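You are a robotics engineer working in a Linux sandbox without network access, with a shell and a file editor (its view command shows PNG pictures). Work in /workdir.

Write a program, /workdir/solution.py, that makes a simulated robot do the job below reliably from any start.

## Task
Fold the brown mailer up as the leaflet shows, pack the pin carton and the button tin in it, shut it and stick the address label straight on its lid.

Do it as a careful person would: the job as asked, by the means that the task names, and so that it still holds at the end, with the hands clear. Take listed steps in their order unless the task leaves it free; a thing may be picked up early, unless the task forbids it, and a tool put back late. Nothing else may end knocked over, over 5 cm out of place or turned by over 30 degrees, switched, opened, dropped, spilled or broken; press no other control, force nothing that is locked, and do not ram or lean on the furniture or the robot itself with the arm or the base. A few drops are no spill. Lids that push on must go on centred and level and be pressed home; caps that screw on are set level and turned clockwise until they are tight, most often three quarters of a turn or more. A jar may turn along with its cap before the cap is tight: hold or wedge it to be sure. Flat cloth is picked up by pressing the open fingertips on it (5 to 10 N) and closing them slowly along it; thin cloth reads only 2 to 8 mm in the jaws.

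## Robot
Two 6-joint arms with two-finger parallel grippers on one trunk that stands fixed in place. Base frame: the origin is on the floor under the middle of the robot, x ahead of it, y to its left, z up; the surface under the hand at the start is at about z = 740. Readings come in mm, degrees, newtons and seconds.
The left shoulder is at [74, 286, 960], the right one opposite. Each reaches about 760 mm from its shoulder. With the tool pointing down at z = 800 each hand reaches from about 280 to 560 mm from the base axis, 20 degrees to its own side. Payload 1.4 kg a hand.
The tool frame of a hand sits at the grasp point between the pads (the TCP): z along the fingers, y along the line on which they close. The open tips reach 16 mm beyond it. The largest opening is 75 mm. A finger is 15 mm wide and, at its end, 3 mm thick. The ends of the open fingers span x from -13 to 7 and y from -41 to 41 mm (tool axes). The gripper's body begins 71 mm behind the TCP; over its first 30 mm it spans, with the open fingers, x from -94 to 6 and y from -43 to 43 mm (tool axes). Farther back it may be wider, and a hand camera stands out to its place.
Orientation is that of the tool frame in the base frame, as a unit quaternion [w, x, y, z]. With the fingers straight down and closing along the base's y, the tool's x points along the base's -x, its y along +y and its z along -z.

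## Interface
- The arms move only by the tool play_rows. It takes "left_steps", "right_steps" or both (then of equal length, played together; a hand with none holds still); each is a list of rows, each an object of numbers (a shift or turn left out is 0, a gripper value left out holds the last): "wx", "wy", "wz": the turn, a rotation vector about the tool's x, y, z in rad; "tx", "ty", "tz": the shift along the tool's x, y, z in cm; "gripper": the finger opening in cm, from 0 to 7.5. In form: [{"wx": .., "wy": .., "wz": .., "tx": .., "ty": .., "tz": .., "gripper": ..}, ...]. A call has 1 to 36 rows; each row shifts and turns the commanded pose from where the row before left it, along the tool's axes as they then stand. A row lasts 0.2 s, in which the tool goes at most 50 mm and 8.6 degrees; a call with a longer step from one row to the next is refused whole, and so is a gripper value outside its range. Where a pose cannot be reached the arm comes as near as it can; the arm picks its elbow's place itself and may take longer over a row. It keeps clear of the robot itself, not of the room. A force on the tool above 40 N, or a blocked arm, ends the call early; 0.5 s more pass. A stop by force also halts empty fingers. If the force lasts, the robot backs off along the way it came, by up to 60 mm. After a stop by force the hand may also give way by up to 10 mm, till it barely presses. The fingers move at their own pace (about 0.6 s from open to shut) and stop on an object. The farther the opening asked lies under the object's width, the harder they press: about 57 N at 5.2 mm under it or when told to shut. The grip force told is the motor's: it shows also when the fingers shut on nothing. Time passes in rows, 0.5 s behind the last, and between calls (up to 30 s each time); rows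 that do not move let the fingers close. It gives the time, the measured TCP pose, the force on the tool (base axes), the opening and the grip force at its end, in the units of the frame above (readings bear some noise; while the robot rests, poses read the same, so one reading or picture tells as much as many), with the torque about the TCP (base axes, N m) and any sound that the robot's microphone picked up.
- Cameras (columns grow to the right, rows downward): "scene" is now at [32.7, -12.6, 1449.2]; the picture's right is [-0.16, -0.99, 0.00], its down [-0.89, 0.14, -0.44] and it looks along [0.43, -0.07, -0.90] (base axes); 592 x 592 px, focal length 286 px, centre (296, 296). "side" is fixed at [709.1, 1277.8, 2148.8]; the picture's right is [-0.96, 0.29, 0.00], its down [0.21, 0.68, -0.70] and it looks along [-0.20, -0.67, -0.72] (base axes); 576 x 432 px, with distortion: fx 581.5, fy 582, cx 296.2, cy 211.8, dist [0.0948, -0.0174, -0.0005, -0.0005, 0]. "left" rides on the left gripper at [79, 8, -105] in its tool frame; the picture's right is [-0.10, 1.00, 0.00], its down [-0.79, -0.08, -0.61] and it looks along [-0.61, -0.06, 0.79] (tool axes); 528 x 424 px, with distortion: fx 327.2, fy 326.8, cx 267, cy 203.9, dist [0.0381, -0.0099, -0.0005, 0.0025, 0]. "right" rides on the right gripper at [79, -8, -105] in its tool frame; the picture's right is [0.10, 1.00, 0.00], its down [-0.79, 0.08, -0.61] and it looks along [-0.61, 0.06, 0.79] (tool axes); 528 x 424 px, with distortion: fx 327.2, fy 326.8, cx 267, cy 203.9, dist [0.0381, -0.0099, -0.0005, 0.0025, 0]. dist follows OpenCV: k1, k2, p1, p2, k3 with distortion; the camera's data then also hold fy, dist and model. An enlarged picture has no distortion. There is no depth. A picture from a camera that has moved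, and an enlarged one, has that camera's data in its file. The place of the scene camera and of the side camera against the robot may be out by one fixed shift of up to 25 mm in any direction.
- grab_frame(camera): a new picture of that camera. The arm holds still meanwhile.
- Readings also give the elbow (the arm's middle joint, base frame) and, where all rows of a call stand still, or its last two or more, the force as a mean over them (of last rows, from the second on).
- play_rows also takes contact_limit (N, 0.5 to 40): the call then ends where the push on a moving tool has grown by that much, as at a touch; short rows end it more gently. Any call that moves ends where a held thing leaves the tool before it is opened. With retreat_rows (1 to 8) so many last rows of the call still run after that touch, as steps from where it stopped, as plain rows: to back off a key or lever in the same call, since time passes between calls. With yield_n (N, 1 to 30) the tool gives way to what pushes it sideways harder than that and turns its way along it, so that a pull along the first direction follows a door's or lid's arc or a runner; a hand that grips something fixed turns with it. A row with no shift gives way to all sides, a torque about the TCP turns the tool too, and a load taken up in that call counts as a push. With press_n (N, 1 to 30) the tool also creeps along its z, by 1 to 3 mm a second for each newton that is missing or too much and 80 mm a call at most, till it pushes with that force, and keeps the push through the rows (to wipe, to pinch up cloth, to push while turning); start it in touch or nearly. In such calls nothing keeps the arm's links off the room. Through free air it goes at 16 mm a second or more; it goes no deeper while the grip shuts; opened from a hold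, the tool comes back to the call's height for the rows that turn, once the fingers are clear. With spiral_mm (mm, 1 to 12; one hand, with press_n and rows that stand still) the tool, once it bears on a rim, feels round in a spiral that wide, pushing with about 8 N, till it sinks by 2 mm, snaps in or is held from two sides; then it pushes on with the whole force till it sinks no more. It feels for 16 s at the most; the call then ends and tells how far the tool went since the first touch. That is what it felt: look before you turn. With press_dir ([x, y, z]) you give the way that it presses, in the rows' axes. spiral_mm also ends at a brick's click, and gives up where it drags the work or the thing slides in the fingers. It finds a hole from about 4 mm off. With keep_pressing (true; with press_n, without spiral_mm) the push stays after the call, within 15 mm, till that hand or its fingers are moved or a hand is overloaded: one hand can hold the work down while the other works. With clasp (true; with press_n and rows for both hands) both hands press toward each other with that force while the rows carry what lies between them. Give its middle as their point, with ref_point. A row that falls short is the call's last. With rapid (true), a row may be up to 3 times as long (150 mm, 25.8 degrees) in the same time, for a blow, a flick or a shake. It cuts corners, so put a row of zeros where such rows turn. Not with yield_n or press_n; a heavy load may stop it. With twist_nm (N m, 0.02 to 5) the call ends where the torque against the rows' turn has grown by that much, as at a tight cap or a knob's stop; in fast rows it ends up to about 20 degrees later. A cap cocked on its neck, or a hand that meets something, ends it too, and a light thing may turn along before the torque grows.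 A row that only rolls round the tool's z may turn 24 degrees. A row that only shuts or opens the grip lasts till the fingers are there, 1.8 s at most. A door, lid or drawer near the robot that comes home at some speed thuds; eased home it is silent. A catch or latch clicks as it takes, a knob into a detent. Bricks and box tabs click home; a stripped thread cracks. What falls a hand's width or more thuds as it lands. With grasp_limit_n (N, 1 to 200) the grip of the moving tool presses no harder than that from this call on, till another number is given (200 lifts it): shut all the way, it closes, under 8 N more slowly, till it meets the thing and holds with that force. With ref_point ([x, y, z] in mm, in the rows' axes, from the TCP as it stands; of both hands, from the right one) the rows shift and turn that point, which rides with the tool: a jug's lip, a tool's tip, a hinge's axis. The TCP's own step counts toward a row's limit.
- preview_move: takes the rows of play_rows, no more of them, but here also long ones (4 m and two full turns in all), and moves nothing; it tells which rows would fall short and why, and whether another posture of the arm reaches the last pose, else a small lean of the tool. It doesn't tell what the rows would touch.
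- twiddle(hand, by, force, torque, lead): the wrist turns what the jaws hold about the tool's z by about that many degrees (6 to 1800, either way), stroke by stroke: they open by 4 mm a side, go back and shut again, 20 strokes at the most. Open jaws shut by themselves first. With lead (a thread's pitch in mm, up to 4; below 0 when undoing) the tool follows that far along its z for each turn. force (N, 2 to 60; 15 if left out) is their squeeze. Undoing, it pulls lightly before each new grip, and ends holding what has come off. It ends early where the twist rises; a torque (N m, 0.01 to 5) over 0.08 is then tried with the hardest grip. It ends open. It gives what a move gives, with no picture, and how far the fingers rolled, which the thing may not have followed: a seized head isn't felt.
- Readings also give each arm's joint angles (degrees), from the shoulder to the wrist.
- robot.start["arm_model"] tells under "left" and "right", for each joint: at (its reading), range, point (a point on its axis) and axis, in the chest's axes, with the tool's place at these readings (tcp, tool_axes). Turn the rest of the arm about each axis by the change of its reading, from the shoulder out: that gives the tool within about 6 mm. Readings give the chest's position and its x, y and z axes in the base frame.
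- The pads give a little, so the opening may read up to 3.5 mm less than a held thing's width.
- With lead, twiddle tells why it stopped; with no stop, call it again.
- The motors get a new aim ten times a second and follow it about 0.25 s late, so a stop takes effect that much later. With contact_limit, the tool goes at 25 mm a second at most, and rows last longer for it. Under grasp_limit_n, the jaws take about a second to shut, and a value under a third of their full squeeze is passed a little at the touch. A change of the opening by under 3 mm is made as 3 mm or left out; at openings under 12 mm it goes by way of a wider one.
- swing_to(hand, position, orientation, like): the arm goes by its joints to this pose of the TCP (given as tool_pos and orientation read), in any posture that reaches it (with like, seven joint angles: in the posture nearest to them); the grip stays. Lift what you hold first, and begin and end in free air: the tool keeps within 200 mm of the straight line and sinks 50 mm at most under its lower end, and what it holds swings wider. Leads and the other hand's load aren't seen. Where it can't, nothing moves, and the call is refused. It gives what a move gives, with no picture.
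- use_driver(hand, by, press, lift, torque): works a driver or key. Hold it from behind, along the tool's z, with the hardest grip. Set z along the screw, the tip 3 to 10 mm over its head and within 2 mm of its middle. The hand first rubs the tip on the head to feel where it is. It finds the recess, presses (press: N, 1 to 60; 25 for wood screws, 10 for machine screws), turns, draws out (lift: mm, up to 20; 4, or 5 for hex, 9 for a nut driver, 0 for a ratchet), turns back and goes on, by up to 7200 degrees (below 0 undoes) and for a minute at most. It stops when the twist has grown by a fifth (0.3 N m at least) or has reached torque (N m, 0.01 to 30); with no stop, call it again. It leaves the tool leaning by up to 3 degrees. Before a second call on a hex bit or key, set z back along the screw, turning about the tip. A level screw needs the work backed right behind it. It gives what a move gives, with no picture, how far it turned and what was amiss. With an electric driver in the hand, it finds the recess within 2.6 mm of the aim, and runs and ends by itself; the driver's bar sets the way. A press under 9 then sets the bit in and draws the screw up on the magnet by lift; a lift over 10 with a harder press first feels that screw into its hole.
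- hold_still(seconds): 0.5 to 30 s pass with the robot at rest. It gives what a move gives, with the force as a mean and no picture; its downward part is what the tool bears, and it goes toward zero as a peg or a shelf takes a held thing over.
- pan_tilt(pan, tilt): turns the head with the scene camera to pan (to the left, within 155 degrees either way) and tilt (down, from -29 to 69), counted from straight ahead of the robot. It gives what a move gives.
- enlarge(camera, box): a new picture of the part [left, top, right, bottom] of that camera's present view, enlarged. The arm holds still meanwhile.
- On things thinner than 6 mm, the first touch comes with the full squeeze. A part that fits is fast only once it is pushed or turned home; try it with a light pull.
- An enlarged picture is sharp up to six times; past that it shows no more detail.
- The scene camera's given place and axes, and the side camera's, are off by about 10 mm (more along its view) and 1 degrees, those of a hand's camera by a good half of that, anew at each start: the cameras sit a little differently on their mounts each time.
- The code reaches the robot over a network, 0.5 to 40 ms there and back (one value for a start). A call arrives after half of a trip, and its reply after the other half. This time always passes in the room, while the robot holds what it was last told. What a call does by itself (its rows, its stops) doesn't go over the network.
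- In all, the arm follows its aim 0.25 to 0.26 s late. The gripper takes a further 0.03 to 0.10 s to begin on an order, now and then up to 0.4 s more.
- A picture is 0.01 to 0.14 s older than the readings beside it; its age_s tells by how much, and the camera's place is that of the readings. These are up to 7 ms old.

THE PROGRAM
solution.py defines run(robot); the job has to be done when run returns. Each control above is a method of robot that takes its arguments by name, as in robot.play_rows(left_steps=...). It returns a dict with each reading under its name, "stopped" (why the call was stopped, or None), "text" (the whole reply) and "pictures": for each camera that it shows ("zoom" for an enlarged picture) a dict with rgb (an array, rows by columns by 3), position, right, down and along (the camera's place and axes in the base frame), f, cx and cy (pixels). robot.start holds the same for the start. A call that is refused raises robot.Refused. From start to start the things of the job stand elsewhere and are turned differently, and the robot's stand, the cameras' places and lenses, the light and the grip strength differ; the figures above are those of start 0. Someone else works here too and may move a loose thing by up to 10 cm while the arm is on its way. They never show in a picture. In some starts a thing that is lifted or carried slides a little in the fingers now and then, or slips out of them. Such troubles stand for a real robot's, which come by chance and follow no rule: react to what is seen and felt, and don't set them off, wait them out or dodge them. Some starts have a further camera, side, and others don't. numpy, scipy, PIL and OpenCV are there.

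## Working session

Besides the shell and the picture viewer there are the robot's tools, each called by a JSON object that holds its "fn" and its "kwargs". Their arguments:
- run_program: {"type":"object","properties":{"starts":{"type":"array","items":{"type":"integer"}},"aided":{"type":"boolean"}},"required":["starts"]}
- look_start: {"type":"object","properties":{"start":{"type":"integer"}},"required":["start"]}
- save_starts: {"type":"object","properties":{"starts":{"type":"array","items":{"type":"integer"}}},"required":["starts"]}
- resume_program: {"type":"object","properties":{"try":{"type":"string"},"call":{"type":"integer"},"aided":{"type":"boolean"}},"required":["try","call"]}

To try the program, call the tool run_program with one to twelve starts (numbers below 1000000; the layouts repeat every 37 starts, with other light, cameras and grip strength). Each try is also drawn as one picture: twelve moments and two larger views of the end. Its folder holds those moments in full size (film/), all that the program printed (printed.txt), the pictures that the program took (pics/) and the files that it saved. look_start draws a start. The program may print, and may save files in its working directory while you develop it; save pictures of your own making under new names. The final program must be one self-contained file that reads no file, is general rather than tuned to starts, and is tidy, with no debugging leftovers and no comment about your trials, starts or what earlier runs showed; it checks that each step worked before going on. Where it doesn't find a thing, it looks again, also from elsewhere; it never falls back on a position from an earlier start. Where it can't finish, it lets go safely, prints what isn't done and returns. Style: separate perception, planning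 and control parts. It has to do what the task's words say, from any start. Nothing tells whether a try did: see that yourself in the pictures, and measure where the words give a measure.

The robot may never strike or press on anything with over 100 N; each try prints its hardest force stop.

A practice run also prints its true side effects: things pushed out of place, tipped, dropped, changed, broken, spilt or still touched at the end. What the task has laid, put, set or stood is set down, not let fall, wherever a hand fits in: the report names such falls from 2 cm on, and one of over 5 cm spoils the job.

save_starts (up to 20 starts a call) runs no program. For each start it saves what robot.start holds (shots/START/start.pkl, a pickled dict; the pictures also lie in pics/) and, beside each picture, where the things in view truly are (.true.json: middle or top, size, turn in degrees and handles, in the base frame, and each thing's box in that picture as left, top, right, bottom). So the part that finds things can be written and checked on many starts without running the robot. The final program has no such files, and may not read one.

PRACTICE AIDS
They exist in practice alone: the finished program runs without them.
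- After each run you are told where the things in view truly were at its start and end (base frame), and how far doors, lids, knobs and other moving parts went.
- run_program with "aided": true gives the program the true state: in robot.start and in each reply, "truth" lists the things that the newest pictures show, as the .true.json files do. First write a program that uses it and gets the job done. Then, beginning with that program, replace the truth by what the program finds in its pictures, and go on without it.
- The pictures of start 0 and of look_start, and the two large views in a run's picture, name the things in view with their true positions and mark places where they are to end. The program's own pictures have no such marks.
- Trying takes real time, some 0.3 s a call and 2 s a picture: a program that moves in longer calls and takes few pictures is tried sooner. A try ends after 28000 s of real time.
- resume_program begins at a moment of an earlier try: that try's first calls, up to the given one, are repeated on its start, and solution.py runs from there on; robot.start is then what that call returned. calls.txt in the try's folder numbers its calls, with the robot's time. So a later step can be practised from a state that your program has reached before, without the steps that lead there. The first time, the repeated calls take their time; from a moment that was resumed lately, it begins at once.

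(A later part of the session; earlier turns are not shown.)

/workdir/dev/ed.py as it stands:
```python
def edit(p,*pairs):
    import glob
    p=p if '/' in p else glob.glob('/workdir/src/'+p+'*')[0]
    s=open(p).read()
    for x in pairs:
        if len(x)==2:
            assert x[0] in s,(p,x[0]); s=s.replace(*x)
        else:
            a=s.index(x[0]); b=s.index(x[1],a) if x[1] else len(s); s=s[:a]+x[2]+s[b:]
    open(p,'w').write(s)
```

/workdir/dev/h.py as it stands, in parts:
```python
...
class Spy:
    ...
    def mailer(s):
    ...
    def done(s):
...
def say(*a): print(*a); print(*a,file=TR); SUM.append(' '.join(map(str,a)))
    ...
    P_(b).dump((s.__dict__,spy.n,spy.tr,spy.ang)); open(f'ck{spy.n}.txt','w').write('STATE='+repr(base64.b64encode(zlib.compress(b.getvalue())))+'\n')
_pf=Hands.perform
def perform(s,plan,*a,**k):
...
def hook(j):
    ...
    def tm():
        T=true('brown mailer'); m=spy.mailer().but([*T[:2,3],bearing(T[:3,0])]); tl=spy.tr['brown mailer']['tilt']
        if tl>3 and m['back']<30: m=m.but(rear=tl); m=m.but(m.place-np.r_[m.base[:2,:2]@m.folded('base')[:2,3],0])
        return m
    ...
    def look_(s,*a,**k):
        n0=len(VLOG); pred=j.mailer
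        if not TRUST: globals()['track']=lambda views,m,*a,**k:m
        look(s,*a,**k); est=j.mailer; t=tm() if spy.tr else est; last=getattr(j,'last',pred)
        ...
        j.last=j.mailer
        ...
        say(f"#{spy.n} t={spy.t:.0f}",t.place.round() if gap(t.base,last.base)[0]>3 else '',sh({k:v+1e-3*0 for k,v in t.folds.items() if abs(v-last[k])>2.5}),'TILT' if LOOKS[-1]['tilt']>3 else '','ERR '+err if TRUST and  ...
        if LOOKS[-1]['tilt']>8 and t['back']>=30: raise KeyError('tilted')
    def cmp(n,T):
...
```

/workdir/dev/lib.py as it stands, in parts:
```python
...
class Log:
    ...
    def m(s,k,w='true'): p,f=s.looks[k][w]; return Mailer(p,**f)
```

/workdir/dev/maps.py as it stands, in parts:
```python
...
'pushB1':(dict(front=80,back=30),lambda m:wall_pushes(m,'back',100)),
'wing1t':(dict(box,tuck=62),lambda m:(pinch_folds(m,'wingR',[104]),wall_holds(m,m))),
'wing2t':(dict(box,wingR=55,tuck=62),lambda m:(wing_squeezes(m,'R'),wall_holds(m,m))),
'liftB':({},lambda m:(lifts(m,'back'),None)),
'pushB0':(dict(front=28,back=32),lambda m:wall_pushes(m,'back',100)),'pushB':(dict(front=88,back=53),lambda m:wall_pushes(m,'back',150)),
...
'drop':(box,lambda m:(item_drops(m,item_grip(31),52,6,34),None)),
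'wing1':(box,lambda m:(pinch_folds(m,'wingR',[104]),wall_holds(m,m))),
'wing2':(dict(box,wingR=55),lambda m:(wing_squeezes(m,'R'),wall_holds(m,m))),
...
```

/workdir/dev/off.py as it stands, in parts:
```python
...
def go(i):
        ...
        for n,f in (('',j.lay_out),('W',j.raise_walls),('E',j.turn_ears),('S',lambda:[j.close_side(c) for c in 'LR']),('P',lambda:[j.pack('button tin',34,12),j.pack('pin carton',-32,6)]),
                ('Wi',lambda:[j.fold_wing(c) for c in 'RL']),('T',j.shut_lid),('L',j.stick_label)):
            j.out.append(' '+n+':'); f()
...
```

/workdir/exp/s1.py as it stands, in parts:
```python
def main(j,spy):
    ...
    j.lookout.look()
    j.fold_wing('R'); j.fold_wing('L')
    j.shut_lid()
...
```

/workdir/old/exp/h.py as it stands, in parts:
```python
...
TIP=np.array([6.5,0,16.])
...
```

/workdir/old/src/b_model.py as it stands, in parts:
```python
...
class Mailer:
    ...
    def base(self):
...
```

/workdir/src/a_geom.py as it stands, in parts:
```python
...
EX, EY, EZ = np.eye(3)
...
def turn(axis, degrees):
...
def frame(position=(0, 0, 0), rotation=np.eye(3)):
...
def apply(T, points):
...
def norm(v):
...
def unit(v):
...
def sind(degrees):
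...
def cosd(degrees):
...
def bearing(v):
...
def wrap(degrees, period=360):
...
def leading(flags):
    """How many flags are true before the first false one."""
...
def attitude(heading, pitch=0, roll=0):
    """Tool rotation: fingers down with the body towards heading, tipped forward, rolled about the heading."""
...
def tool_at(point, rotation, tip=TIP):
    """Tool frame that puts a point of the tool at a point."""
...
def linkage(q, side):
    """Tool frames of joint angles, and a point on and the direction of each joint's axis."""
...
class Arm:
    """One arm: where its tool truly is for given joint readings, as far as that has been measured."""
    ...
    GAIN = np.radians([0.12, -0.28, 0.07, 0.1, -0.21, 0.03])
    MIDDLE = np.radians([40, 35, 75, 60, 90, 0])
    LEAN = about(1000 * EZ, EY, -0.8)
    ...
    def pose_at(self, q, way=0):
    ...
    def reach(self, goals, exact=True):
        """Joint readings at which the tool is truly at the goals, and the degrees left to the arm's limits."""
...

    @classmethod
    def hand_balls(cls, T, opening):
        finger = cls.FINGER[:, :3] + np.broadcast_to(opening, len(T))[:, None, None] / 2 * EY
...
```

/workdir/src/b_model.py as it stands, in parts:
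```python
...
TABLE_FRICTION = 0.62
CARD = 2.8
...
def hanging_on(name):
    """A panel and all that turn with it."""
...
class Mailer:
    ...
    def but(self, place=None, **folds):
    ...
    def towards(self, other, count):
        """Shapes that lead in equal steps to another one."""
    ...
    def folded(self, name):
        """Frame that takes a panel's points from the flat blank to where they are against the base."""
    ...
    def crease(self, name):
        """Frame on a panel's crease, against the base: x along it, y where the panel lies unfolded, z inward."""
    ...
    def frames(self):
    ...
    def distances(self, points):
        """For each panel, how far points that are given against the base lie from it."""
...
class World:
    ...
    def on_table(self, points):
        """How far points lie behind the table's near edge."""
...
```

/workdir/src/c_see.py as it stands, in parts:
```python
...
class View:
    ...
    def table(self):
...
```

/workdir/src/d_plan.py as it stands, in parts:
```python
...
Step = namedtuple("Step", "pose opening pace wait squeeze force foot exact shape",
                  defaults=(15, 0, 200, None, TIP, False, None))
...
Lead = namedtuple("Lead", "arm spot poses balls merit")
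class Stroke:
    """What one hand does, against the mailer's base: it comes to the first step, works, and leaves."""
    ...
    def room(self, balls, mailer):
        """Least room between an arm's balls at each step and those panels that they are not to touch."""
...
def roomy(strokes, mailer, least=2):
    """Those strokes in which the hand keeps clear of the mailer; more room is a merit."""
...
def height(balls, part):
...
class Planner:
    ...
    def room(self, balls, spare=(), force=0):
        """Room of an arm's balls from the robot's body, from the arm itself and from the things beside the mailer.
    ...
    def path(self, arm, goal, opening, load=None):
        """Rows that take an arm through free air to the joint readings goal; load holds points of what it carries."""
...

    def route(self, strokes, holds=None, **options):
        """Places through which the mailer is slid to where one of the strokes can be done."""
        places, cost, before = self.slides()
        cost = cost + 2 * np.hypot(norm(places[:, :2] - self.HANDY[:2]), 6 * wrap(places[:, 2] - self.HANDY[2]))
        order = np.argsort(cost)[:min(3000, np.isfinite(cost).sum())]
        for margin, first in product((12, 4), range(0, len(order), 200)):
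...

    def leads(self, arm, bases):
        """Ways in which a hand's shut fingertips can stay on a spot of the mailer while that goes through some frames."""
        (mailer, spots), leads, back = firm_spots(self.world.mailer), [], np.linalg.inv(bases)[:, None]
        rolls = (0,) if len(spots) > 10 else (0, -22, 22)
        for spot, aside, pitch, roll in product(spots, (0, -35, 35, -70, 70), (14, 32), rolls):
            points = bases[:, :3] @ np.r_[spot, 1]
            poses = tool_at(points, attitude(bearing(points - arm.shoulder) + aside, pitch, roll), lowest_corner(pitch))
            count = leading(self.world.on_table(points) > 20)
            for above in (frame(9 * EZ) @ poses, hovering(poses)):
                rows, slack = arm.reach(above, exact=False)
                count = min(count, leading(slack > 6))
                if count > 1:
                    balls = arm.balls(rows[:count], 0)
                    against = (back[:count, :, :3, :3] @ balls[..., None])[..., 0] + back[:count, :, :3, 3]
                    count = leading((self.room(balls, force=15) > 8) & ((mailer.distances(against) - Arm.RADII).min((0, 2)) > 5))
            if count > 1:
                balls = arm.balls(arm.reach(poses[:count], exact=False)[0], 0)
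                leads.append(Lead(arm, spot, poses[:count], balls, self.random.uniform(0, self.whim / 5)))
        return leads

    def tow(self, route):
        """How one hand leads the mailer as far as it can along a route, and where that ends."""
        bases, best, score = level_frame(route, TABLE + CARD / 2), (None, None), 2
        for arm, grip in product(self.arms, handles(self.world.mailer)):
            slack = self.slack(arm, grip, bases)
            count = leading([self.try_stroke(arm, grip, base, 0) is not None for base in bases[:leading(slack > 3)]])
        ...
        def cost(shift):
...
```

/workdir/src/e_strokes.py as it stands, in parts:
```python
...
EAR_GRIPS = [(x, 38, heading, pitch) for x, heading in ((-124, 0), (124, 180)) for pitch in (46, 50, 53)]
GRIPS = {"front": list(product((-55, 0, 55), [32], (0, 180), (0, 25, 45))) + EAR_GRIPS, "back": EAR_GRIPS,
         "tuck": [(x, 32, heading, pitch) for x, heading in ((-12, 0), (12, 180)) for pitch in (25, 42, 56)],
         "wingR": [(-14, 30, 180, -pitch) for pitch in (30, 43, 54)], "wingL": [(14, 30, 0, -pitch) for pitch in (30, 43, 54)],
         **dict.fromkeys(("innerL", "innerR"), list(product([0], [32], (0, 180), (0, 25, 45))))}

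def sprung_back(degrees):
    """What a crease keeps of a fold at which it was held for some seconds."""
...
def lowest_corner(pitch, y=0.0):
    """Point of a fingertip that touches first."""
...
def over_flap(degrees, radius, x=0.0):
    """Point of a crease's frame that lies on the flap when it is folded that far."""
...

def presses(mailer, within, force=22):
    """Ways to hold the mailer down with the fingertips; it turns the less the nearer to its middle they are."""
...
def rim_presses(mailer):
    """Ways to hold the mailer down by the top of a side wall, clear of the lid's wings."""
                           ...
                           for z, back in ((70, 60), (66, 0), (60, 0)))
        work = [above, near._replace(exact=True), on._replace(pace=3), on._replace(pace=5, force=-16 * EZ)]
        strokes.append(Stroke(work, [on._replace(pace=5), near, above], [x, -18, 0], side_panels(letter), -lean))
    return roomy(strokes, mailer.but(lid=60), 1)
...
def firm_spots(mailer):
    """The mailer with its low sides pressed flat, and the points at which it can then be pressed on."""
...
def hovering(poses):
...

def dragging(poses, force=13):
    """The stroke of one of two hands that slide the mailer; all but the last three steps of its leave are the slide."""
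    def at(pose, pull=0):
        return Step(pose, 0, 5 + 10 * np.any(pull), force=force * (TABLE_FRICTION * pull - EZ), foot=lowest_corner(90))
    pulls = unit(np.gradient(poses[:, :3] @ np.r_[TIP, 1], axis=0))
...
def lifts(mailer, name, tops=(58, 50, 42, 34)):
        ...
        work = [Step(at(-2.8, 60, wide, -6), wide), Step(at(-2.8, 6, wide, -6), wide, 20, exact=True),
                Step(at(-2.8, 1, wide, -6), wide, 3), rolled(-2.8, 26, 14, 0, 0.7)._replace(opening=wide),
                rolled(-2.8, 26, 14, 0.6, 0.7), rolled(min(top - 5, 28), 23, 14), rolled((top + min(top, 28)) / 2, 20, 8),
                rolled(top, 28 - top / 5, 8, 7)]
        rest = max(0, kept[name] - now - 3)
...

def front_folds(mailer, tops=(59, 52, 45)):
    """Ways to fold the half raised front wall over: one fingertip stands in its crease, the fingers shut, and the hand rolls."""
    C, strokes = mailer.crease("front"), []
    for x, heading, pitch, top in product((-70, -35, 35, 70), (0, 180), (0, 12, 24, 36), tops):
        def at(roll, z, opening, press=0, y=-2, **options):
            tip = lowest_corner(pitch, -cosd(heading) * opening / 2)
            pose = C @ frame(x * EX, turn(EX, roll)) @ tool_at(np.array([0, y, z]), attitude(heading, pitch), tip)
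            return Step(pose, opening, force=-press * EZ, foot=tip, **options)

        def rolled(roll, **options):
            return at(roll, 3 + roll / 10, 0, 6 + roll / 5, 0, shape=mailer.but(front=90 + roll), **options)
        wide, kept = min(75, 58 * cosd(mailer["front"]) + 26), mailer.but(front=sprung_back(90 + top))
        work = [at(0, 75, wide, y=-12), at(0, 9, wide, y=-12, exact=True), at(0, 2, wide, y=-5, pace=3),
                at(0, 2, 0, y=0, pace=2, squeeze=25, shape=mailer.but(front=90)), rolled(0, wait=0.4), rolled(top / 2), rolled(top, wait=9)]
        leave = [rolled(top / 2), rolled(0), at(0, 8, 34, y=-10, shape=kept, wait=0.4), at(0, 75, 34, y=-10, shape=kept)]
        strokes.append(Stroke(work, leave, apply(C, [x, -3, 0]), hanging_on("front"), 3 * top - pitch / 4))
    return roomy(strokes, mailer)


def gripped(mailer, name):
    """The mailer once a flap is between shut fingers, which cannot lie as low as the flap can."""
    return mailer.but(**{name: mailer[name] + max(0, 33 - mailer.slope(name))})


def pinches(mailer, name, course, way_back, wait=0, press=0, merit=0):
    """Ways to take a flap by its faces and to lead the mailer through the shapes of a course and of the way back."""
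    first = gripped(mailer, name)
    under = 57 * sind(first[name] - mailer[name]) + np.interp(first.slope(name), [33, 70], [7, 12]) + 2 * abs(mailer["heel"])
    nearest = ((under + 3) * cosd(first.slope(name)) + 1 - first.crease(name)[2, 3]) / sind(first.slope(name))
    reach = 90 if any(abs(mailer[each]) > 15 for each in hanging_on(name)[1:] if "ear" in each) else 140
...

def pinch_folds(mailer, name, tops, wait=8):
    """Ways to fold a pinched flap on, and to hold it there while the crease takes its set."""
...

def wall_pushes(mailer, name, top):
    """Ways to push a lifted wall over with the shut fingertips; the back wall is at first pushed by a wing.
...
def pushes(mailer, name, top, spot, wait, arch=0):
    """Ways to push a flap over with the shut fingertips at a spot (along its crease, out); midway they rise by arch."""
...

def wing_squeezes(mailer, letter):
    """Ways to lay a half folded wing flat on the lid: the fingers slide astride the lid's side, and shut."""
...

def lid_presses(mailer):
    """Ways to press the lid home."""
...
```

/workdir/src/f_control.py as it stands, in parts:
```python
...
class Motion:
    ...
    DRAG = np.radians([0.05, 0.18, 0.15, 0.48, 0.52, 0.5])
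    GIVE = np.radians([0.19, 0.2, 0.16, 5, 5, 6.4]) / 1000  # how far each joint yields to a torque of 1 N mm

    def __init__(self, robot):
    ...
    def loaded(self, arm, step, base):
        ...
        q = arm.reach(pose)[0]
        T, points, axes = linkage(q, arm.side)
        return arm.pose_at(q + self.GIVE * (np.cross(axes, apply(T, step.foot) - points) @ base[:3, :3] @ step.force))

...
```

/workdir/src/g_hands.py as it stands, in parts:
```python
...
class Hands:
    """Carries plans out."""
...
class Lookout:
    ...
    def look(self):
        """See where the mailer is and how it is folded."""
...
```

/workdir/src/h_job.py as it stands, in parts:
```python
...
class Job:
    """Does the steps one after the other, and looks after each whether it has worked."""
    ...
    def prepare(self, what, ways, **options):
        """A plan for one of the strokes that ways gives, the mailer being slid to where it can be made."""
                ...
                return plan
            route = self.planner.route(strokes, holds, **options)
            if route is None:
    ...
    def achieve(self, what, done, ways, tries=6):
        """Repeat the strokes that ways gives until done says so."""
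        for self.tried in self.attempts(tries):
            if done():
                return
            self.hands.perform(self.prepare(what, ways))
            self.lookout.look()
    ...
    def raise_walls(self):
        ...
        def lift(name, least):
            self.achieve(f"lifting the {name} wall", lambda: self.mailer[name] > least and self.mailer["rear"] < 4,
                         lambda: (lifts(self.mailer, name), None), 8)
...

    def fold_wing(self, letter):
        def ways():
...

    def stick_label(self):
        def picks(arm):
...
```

```bash
cd /workdir && cp -r src old/src_c11 && python3 - <<'E'
import sys; sys.path.insert(0,'dev')
from ed import edit
edit('a',("    MIDDLE = np.radians","    GIVE = np.radians([0.19, 0.2, 0.16, 5, 5, 6.4]) / 1000  # how far each joint yields to a torque of 1 N mm\n    MIDDLE = np.radians"),
("    @classmethod\n    def hand_balls",'''    def levers(self, q, foot):
        """How a point of the tool moves with each joint."""
        T, points, axes = linkage(q, self.side)
        return np.cross(axes, (T @ np.r_[foot, 1])[..., None, :3] - points)

    def softness(self, q, pulls):
        """How many mm the fingertips yield upward to a newton while they are drawn over the table."""
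        levers = self.levers(q, TIP)
        return np.einsum("njk,nk,nj,j->n", levers, EZ - TABLE_FRICTION * pulls, levers[..., 2], self.GIVE)

    @classmethod
    def hand_balls'''))
edit('f',("    GIVE = np.radians([0.19, 0.2, 0.16, 5, 5, 6.4]) / 1000  # how far each joint yields to a torque of 1 N mm\n",""),
("""        T, points, axes = linkage(q, arm.side)
        return arm.pose_at(q + self.GIVE * (np.cross(axes, apply(T, step.foot) - points) @ base[:3, :3] @ step.force))""",
"""        return arm.pose_at(q + arm.GIVE * (arm.levers(q, step.foot) @ base[:3, :3] @ step.force))"""))
edit('d',("    def leads(self","    def tow(",'''    def leads(self, arm, bases):
        """Ways in which a hand's shut fingertips can stay on a spot of the mailer while that goes through some frames.

        Fingers that are pushed at the wrong slant dig in like a chisel, so they have to yield upward all the way.
        """
        (mailer, spots), leads, back = firm_spots(self.world.mailer), [], np.linalg.inv(bases)[:, None]
        for spot, aside, pitch, roll in product(spots, (0, -35, 35, -70, 70), (7, 25, 43), (0, -24, 24)):
            points = bases[:, :3] @ np.r_[spot, 1]
            poses = tool_at(points, attitude(bearing(points - arm.shoulder) + aside, pitch, roll), lowest_corner(pitch))
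            rows, slack = arm.reach(poses, exact=False)
            softness = arm.softness(rows, unit(np.gradient(points, axis=0)))
            count = leading((self.world.on_table(points) > 20) & (slack > 6) & (softness > 0.33))
            for above in (frame(4 * EZ) @ poses, hovering(poses)):
                if count > 1:
                    lifted, slack = arm.reach(above[:count], exact=False)
                    balls = arm.balls(lifted, 0)
                    against = (back[:count, :, :3, :3] @ balls[..., None])[..., 0] + back[:count, :, :3, 3]
                    free = (mailer.distances(against) - Arm.RADII)[~mailer.flat].min((0, 2), initial=50) > 8
                    count = leading(free & (slack > 6) & (self.room(balls, force=12) > 8) & (height(balls, Arm.BEHIND_FINGERS) > 14))
            if count > 1:
                merit = min(softness[:count].min(), 1) + self.random.uniform(0, self.whim / 5)
                leads.append(Lead(arm, spot, poses[:count], arm.balls(rows[:count], 0), merit))
        return leads

'''),
("        order = np.argsort(cost)[:min","        cost[(norm((places - self.world.mailer.place)[:, :2]) < away) & (abs(wrap(places[:, 2] - self.world.mailer.place[2])) < away / 4)] = np.inf\n        order = np.argsort(cost)[:min"),
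("def route(self, strokes, holds=None, **options):","def route(self, strokes, holds=None, away=0, **options):"),
("slid to where one of the strokes can be done.","slid, at least so far away, to where one of the strokes can be done."))
edit('e',("def presses(mailer, within, force=22):","def presses(mailer, within, force=18):"),("def dragging(poses, force=13):","def dragging(poses, force=9):"),("5 + 10 * np.any(pull)","5 + 6 * np.any(pull)"),
("rolled(-2.8, 26, 14, 0, 0.7)","rolled(-2.8, 20, 14, 0, 0.7)"),
("""rolled(-2.8, 26, 14, 0.6, 0.7), rolled(min(top - 5, 28), 23, 14), rolled((top + min(top, 28)) / 2, 20, 8),
                rolled(top, 28 - top / 5, 8, 7)]""","""rolled(-2.8, 20, 14, 0.6, 0.7), rolled(0, 18, 14), rolled(3, 17, 14), rolled(min(top - 5, 28), 17, 14),
                rolled((top + min(top, 28)) / 2, 17, 8), rolled(top, 16, 8, 7)]"""),
("def front_folds(","def gripped(",'''def front_folds(mailer, tops=(59, 52, 45)):
    """Ways to fold the half raised front wall over: upright fingers shut on it, and the hand rolls."""
    C, strokes = mailer.crease("front"), []
    for x, heading, pitch, top in product((-60, -25, 25, 60), (0, 180), (0, 12, 24), tops):
        def at(roll, z, opening, y=0, **options):
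            tip = lowest_corner(pitch, -cosd(heading) * opening / 2)
            return Step(C @ frame(x * EX, turn(EX, roll)) @ tool_at(np.array([0, y, z]), attitude(heading, pitch), tip), opening, **options)

        def rolled(roll, **options):
            press = np.interp(roll, [0, 45, 59], [1, 3, 7])
            return at(roll, 15, 0, force=-press * EZ, shape=mailer.but(front=90 + roll), **options)
        wide, kept = min(75, 58 * cosd(mailer["front"]) + 24), mailer.but(front=sprung_back(90 + top))
        work = [at(0, 75, wide, -10), at(0, 15, wide, -10, exact=True), at(0, 15, 0, pace=3, wait=0.4, shape=mailer.but(front=90)),
                rolled(top / 2), rolled(top, wait=9)]
        leave = [rolled(top / 2), rolled(0), at(0, 15, 34, -8, shape=kept, wait=0.4), at(0, 75, 34, -8, shape=kept)]
        strokes.append(Stroke(work, leave, apply(C, [x, -3, 0]), hanging_on("front"), 2 * top - pitch / 4))
    return roomy(strokes, mailer)


def pats(mailer):
    """Ways to set the base of a mailer that has tipped onto its lid down again."""
    level, strokes = mailer.but(rear=0), []
    for x, heading, pitch in product((-175, 175), range(0, 360, 30), (8, 25)):
        high, low = (Step(tool_at(np.array([x, 12, z]), attitude(heading, pitch), lowest_corner(pitch)), 0, 8, shape=level) for z in (75, 0))
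        strokes.append(Stroke([high, low._replace(wait=1.5)], [high], [x, 12, 0]))
    return roomy(strokes, mailer, 6)


'''),
("def pinch_folds(","def wall_pushes(",""),
("""         "tuck": [(x, 32, heading, pitch) for x, heading in ((-12, 0), (12, 180)) for pitch in (25, 42, 56)],
         "wingR": [(-14, 30, 180, -pitch) for pitch in (30, 43, 54)], "wingL": [(14, 30, 0, -pitch) for pitch in (30, 43, 54)],
""",""),(""" + EAR_GRIPS, "back": EAR_GRIPS,"""," + EAR_GRIPS,"),
("def wing_squeezes(","def lid_presses(",'''def astride_lid(shape, side, pitch, spot, opening, back=0, **options):
    """A step in which the fingers lie astride the lid's side; spot is between their tips, against the right wing's crease."""
    R = turn(EX, -90) @ attitude(90 + 90 * side, pitch)
    point = (np.array(spot) + 82.3 * EX) * [side, 1, 1] - back * R[:, 2]
    return Step(shape.folded("lid") @ tool_at(point, R, TIP - 5 * EX), opening, shape=shape, **options)


def wing_folds(mailer, letter, wait=8):
    """Ways to lay a wing flat on the lid: one fingertip leads it round, the other stays behind the lid, and they shut."""
    name, side = "wing" + letter, 1 if letter == "R" else -1
    over, flat, kept = (mailer.but(**{name: angle}) for angle in (120, 171, 100))
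    strokes = []
    for pitch, y in product((42, 50, 58, 66), (168, 178)):
        def at(shape, off=0, back=0, **options):
            angle = shape[name]
            _, x, z = over_flap(angle, 35) + over_flap(angle - 90, off + CARD / 2) - max(0, 4 * cosd(angle)) * EZ
            behind = max(np.interp(angle, [80, 110], [7, CARD / 2]) + off / 3, 14 - z)
            return astride_lid(shape, side, pitch, (x, y, (z - behind) / 2), z + behind, back, **options)
        work = [at(mailer, 12, 60), at(mailer, 12, exact=True), at(mailer, pace=5)]
        work += [at(shape, pace=5, force=shape.folded(name)[:3, 2] * (shape[name] < 130) * 1.8)
                 for shape in mailer.towards(over, 6) + over.towards(flat, 2)]
        work.append(at(flat, wait=wait)._replace(opening=0))
        leave = [at(shape, pace=8) for shape in flat.towards(kept, 4)] + [at(kept, 8), at(kept, 12, 60)]
        strokes.append(Stroke(work, leave, (), [name, "lid"]))
    return roomy(strokes, mailer)


def lid_grips(mailer, letter):
    """Ways to hold the upright lid, and by it the mailer, at one side."""
    name, side, strokes = "wing" + letter, 1 if letter == "R" else -1, []
    if mailer[name] > 12:
        return wing_folds(mailer, letter, 0.2)
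    for pitch, y in product((50, 58, 66), (150, 165)):
        def at(opening, back=0, **options):
            return astride_lid(mailer, side, pitch, (-20, y, 0), opening, back, **options)
        strokes.append(Stroke([at(36, 95), at(36, exact=True), at(0, wait=0.4)], [at(30, wait=0.4), at(30, 95)], (), [name, "lid"]))
    return roomy(strokes, mailer)


def tuck_folds(mailer, top):
    """Ways to push the tuck flap over while the other hand keeps the lid upright."""
    strokes = [stroke for x in (-45, 45) for stroke in pushes(mailer, "tuck", top, (x, 40), 7)]
    return strokes, lid_grips(mailer, "L") + lid_grips(mailer, "R")


def tuck_ins(mailer):
    """Ways to lower the lid astride its front crease; the leading fingertip guides the tuck flap behind the front wall.

    The trailing fingertip first loads the lid's spring, so that the lid does not give way when the flap is bent.
    """
    lid, tuck, strokes = mailer["lid"], mailer["tuck"], []
    for heading, pitch in product((0, 180), (10, 25, 40, 50)):
        def step(shape, spot, finger, opening, roll=0, pace=5, **options):
            tip = lowest_corner(pitch, -finger * cosd(heading) * opening / 2)
            R = turn(EX, roll) @ attitude(heading, pitch)
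            return Step(tool_at(spot + 10 * cosd(heading) * EX, R, tip), opening, pace, foot=tip, shape=shape, **options)

        def lowering(lid, off=0, up=0, **options):
            shape = mailer.but(lid=lid)
            spot = apply(shape.folded("lid"), [0, 199, -CARD / 2]) + off * EY + up * EZ
            return step(shape, spot, -1, 75, pace=8, **options)

        def guiding(lid, tuck, radius, **options):
            shape, roll = mailer.but(lid=lid, tuck=tuck), np.interp(lid, [40, 60], [0, 8])
            spot = apply(shape.folded("tuck"), [0, 216.6 + radius, -CARD / 2])
            force = shape.folded("tuck")[:3, 2] * (tuck - mailer["tuck"]) / 20
            return step(shape, spot, 1, min(75, (radius * sind(tuck) + CARD) / cosd(lid - roll)), roll, 4, force=force, **options)
        work = [lowering(lid, 6, 60), lowering(lid, 6, exact=True)] + [lowering(angle) for angle in np.linspace(lid, 52, 4)]
        work += [guiding(54, angle, 41) for angle in np.linspace(tuck, 104, 4)]
        work += [guiding(55, 112, 37, wait=0.6), guiding(63, 112, 30), guiding(73, 110, 21, wait=0.6)]
        on = step(mailer.but(lid=91, tuck=88), np.array([0, -24, 58]), -1, 50, 15, 6)
        work += [on, on._replace(force=-10 * EZ, wait=4)]
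        leave = [on, on._replace(opening=75, wait=0.4), on._replace(opening=75, pose=frame(70 * EZ) @ on.pose)]
        strokes.append(Stroke(work, leave, [0, -30, 0], ["lid", "tuck"]))
    return roomy(strokes, mailer), rim_presses(mailer)


'''),("force=-16 * EZ)]\n        strokes.append(Stroke(work, [on._replace(pace=5), near","force=-10 * EZ)]\n        strokes.append(Stroke(work, [on._replace(pace=5), near"))
edit('h',("route = self.planner.route(strokes, holds, **options)","route = self.planner.route(strokes, holds, 24, **options)"),
("""            if done():
                return
            self.hands.perform(self.prepare(what, ways))""","""            if self.mailer["rear"] > 4:
                self.hands.perform(self.prepare("setting the mailer down", lambda: (pats(self.mailer), None)))
                self.lookout.look()
            if done():
                return
            self.hands.perform(self.prepare(what, ways))"""),
(""" and self.mailer["rear"] < 4,""",","),
("    def fold_wing(","    def stick_label(",'''    def fold_flaps(self):
        """The tuck flap is to keep enough of its fold to be guided in, and enough spring to keep the lid shut."""
        self.achieve("folding the tuck flap", lambda: self.mailer["tuck"] > 58, lambda: tuck_folds(self.mailer, 122 + 5 * self.tried))
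        for letter, other in ("RL", "LR"):
            self.achieve("folding a wing", lambda: self.mailer["wing" + letter] > 90,
                         lambda: (wing_folds(self.mailer, letter), lid_grips(self.mailer, other)))

    def shut_lid(self):
        def ways():
            if self.mailer["lid"] > 63 and self.mailer["tuck"] > 85:
                return lid_presses(self.mailer), None
            return tuck_ins(self.mailer)
        self.achieve("shutting the lid", lambda: self.mailer["lid"] > 87, ways, 3)

'''))
edit('/workdir/dev/h.py',("if tl>3 and m['back']<30:","if tl>3 and m['back']<60:"),("and t['back']>=30: raise","and t['back']>=60: raise"),
("_pf=Hands.perform","""_sl=Job.slide
def _slide(s,r): say('  slide to',r[-1].round()); _sl(s,r)
Job.slide=_slide
_pf=Hands.perform"""))
edit('/workdir/dev/maps.py',("'wing1t'","'liftB':",""),("'wing1':","}\ndef go","""'tuck':(box,lambda m:tuck_folds(m,122)),
'wingR':(dict(box,tuck=65),lambda m:(wing_folds(m,'R'),lid_grips(m,'L'))),
'wingL':(dict(box,tuck=65,wingR=103),lambda m:(wing_folds(m,'L'),lid_grips(m,'R'))),
'tuckin':(dict(box,tuck=65,wingR=103,wingL=103),tuck_ins),
'pat':(dict(front=70,back=35,rear=35),lambda m:(pats(m),None)),
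"""),("'liftB':","'sq':(dict(back=35,front=45),lambda m:(front_folds(m,[59]),None)),\n'liftB':"))
edit('/workdir/dev/off.py',("[j.fold_wing(c) for c in 'RL']","j.fold_flaps()"))
edit('/workdir/exp/s1.py',("j.fold_wing('R'); j.fold_wing('L')","j.fold_flaps()"))
E
export OMP_NUM_THREADS=1; time python3 dev/maps.py sq tuck wingR wingL tuckin pat 2>&1 | tail -100; awk '$1>=105 && $1<=114' runs/115_start3/trace.txt | cut -c1-220
```

```text
sq 24 None
360 rrrr...._...lllll | rrrrr..._...lllll | rrrrr..._....llll
400 rrrr...._...lllll | rrrrr..._...lllll | rrrrr..._....llll
440 rrrr...._...lllll | rrrr...._....llll | rrrrr..._....llll
480 rrr....._....llll | rrrr...._....llll | rrrr...._.....lll
tuck 1948 4
360 ....l.llRrrr..... | .....lllLrrrr.... | ....llllLlrrr....
400 ......lrRrrrrr... | .....lllLrrrr.... | ...lllllLrr......
440 .......lRrrr.r... | ......llRrr...... | ..ll.lllLr.......
480 .......lRrr....r. | .r.....lRr....... | .l....llLr.......
wingR 0 2
360 ........_........ | ........_........ | ........_........
400 ........_........ | ........_........ | ........_........
440 ........_........ | ........_........ | ........_........
480 ........_........ | ........_........ | ........_........
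wingL 0 []
360 ........_........ | ........_........ | ........_........
400 ........_........ | ........_........ | ........_........
440 ........_........ | ........_........ | ........_........
480 ........_........ | ........_........ | ........_........
tuckin 8 28
360 rrrrrr.._..lllll. | .rrrrr.._..lllll. | .rrrrr.._..llllll
400 .rrrrrrlLllllll.. | .rrrrrrlLlllllll. | ..rrrrrlLlllllll.
440 .rrrrrrrRllllll.. | .rrrrrrrLlllllll. | ..rrrrrrLlllllll.
480 ..rrrrrrRllllll.. | ..rrrrrrLllllll.. | ..rrrrrrLllllll..
pat 46 None
360 rrllllllLlrrrrrrr | llllllllLlrrrrrrr | llllllllLllllllll
400 r.llllllLllrrrrrr | .lllllllLllrrrrr. | llllllllLllrrrr.l
440 ....llllLllllrr.. | ...lllllLllllr... | ..llllllLllll....
480 ..lrrrllLllllll.. | ..llllllLllllll.. | ..llllllLllllll..
105 t=221 l tip=[-182 -1 80] e=[-4 4 4] F=[6 -8 -1] w=0 B=[436 48 -141],0  
106 t=225 l tip=[-184 0 0] e=[-7 8 12] F=[3 -3 16] w=0 B=[436 48 -141],0  
107 t=229 r tip=[129 1 76] e=[1 1 0] F=[5 0 -0] w=0 B=[436 48 -141],0  
108 t=233 r tip=[118 1 3] e=[-5 1 9] F=[3 0 25] w=0 B=[436 48 -141],0  
109 t=238 l tip=[-169 -30 1] e=[18 40 4] F=[3 9 19] w=0 r tip=[119 34 5] e=[6 6 3] F=[4 -4 7] w=0 B=[413 2 -84],0  
110 t=241 l tip=[-168 -25 2] e=[-3 -1 6] F=[0 -1 21] w=0 r tip=[128 21 2] e=[-15 16 8] F=[-1 -2 14] w=0 B=[411 1 -85],0  
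111 t=243 l tip=[-166 -25 75] e=[-3 -1 -1] F=[-0 -0 -3] w=0 B=[411 1 -85],0  
112 t=246 r tip=[139 5 75] e=[-1 1 -1] F=[0 1 -3] w=0 B=[409 -3 -85],0  
113 t=250 r tip=[184 -41 250] e=[-1 1 -0] F=[1 -1 -3] w=75 B=[409 -3 -85],0  
114 t=254 l tip=[-155 -13 251] e=[0 -3 1] F=[-0 0 -0] w=75 B=[409 -3 -85],0  
real	1m33.551s
user	1m41.369s
sys	0m0.176s
```

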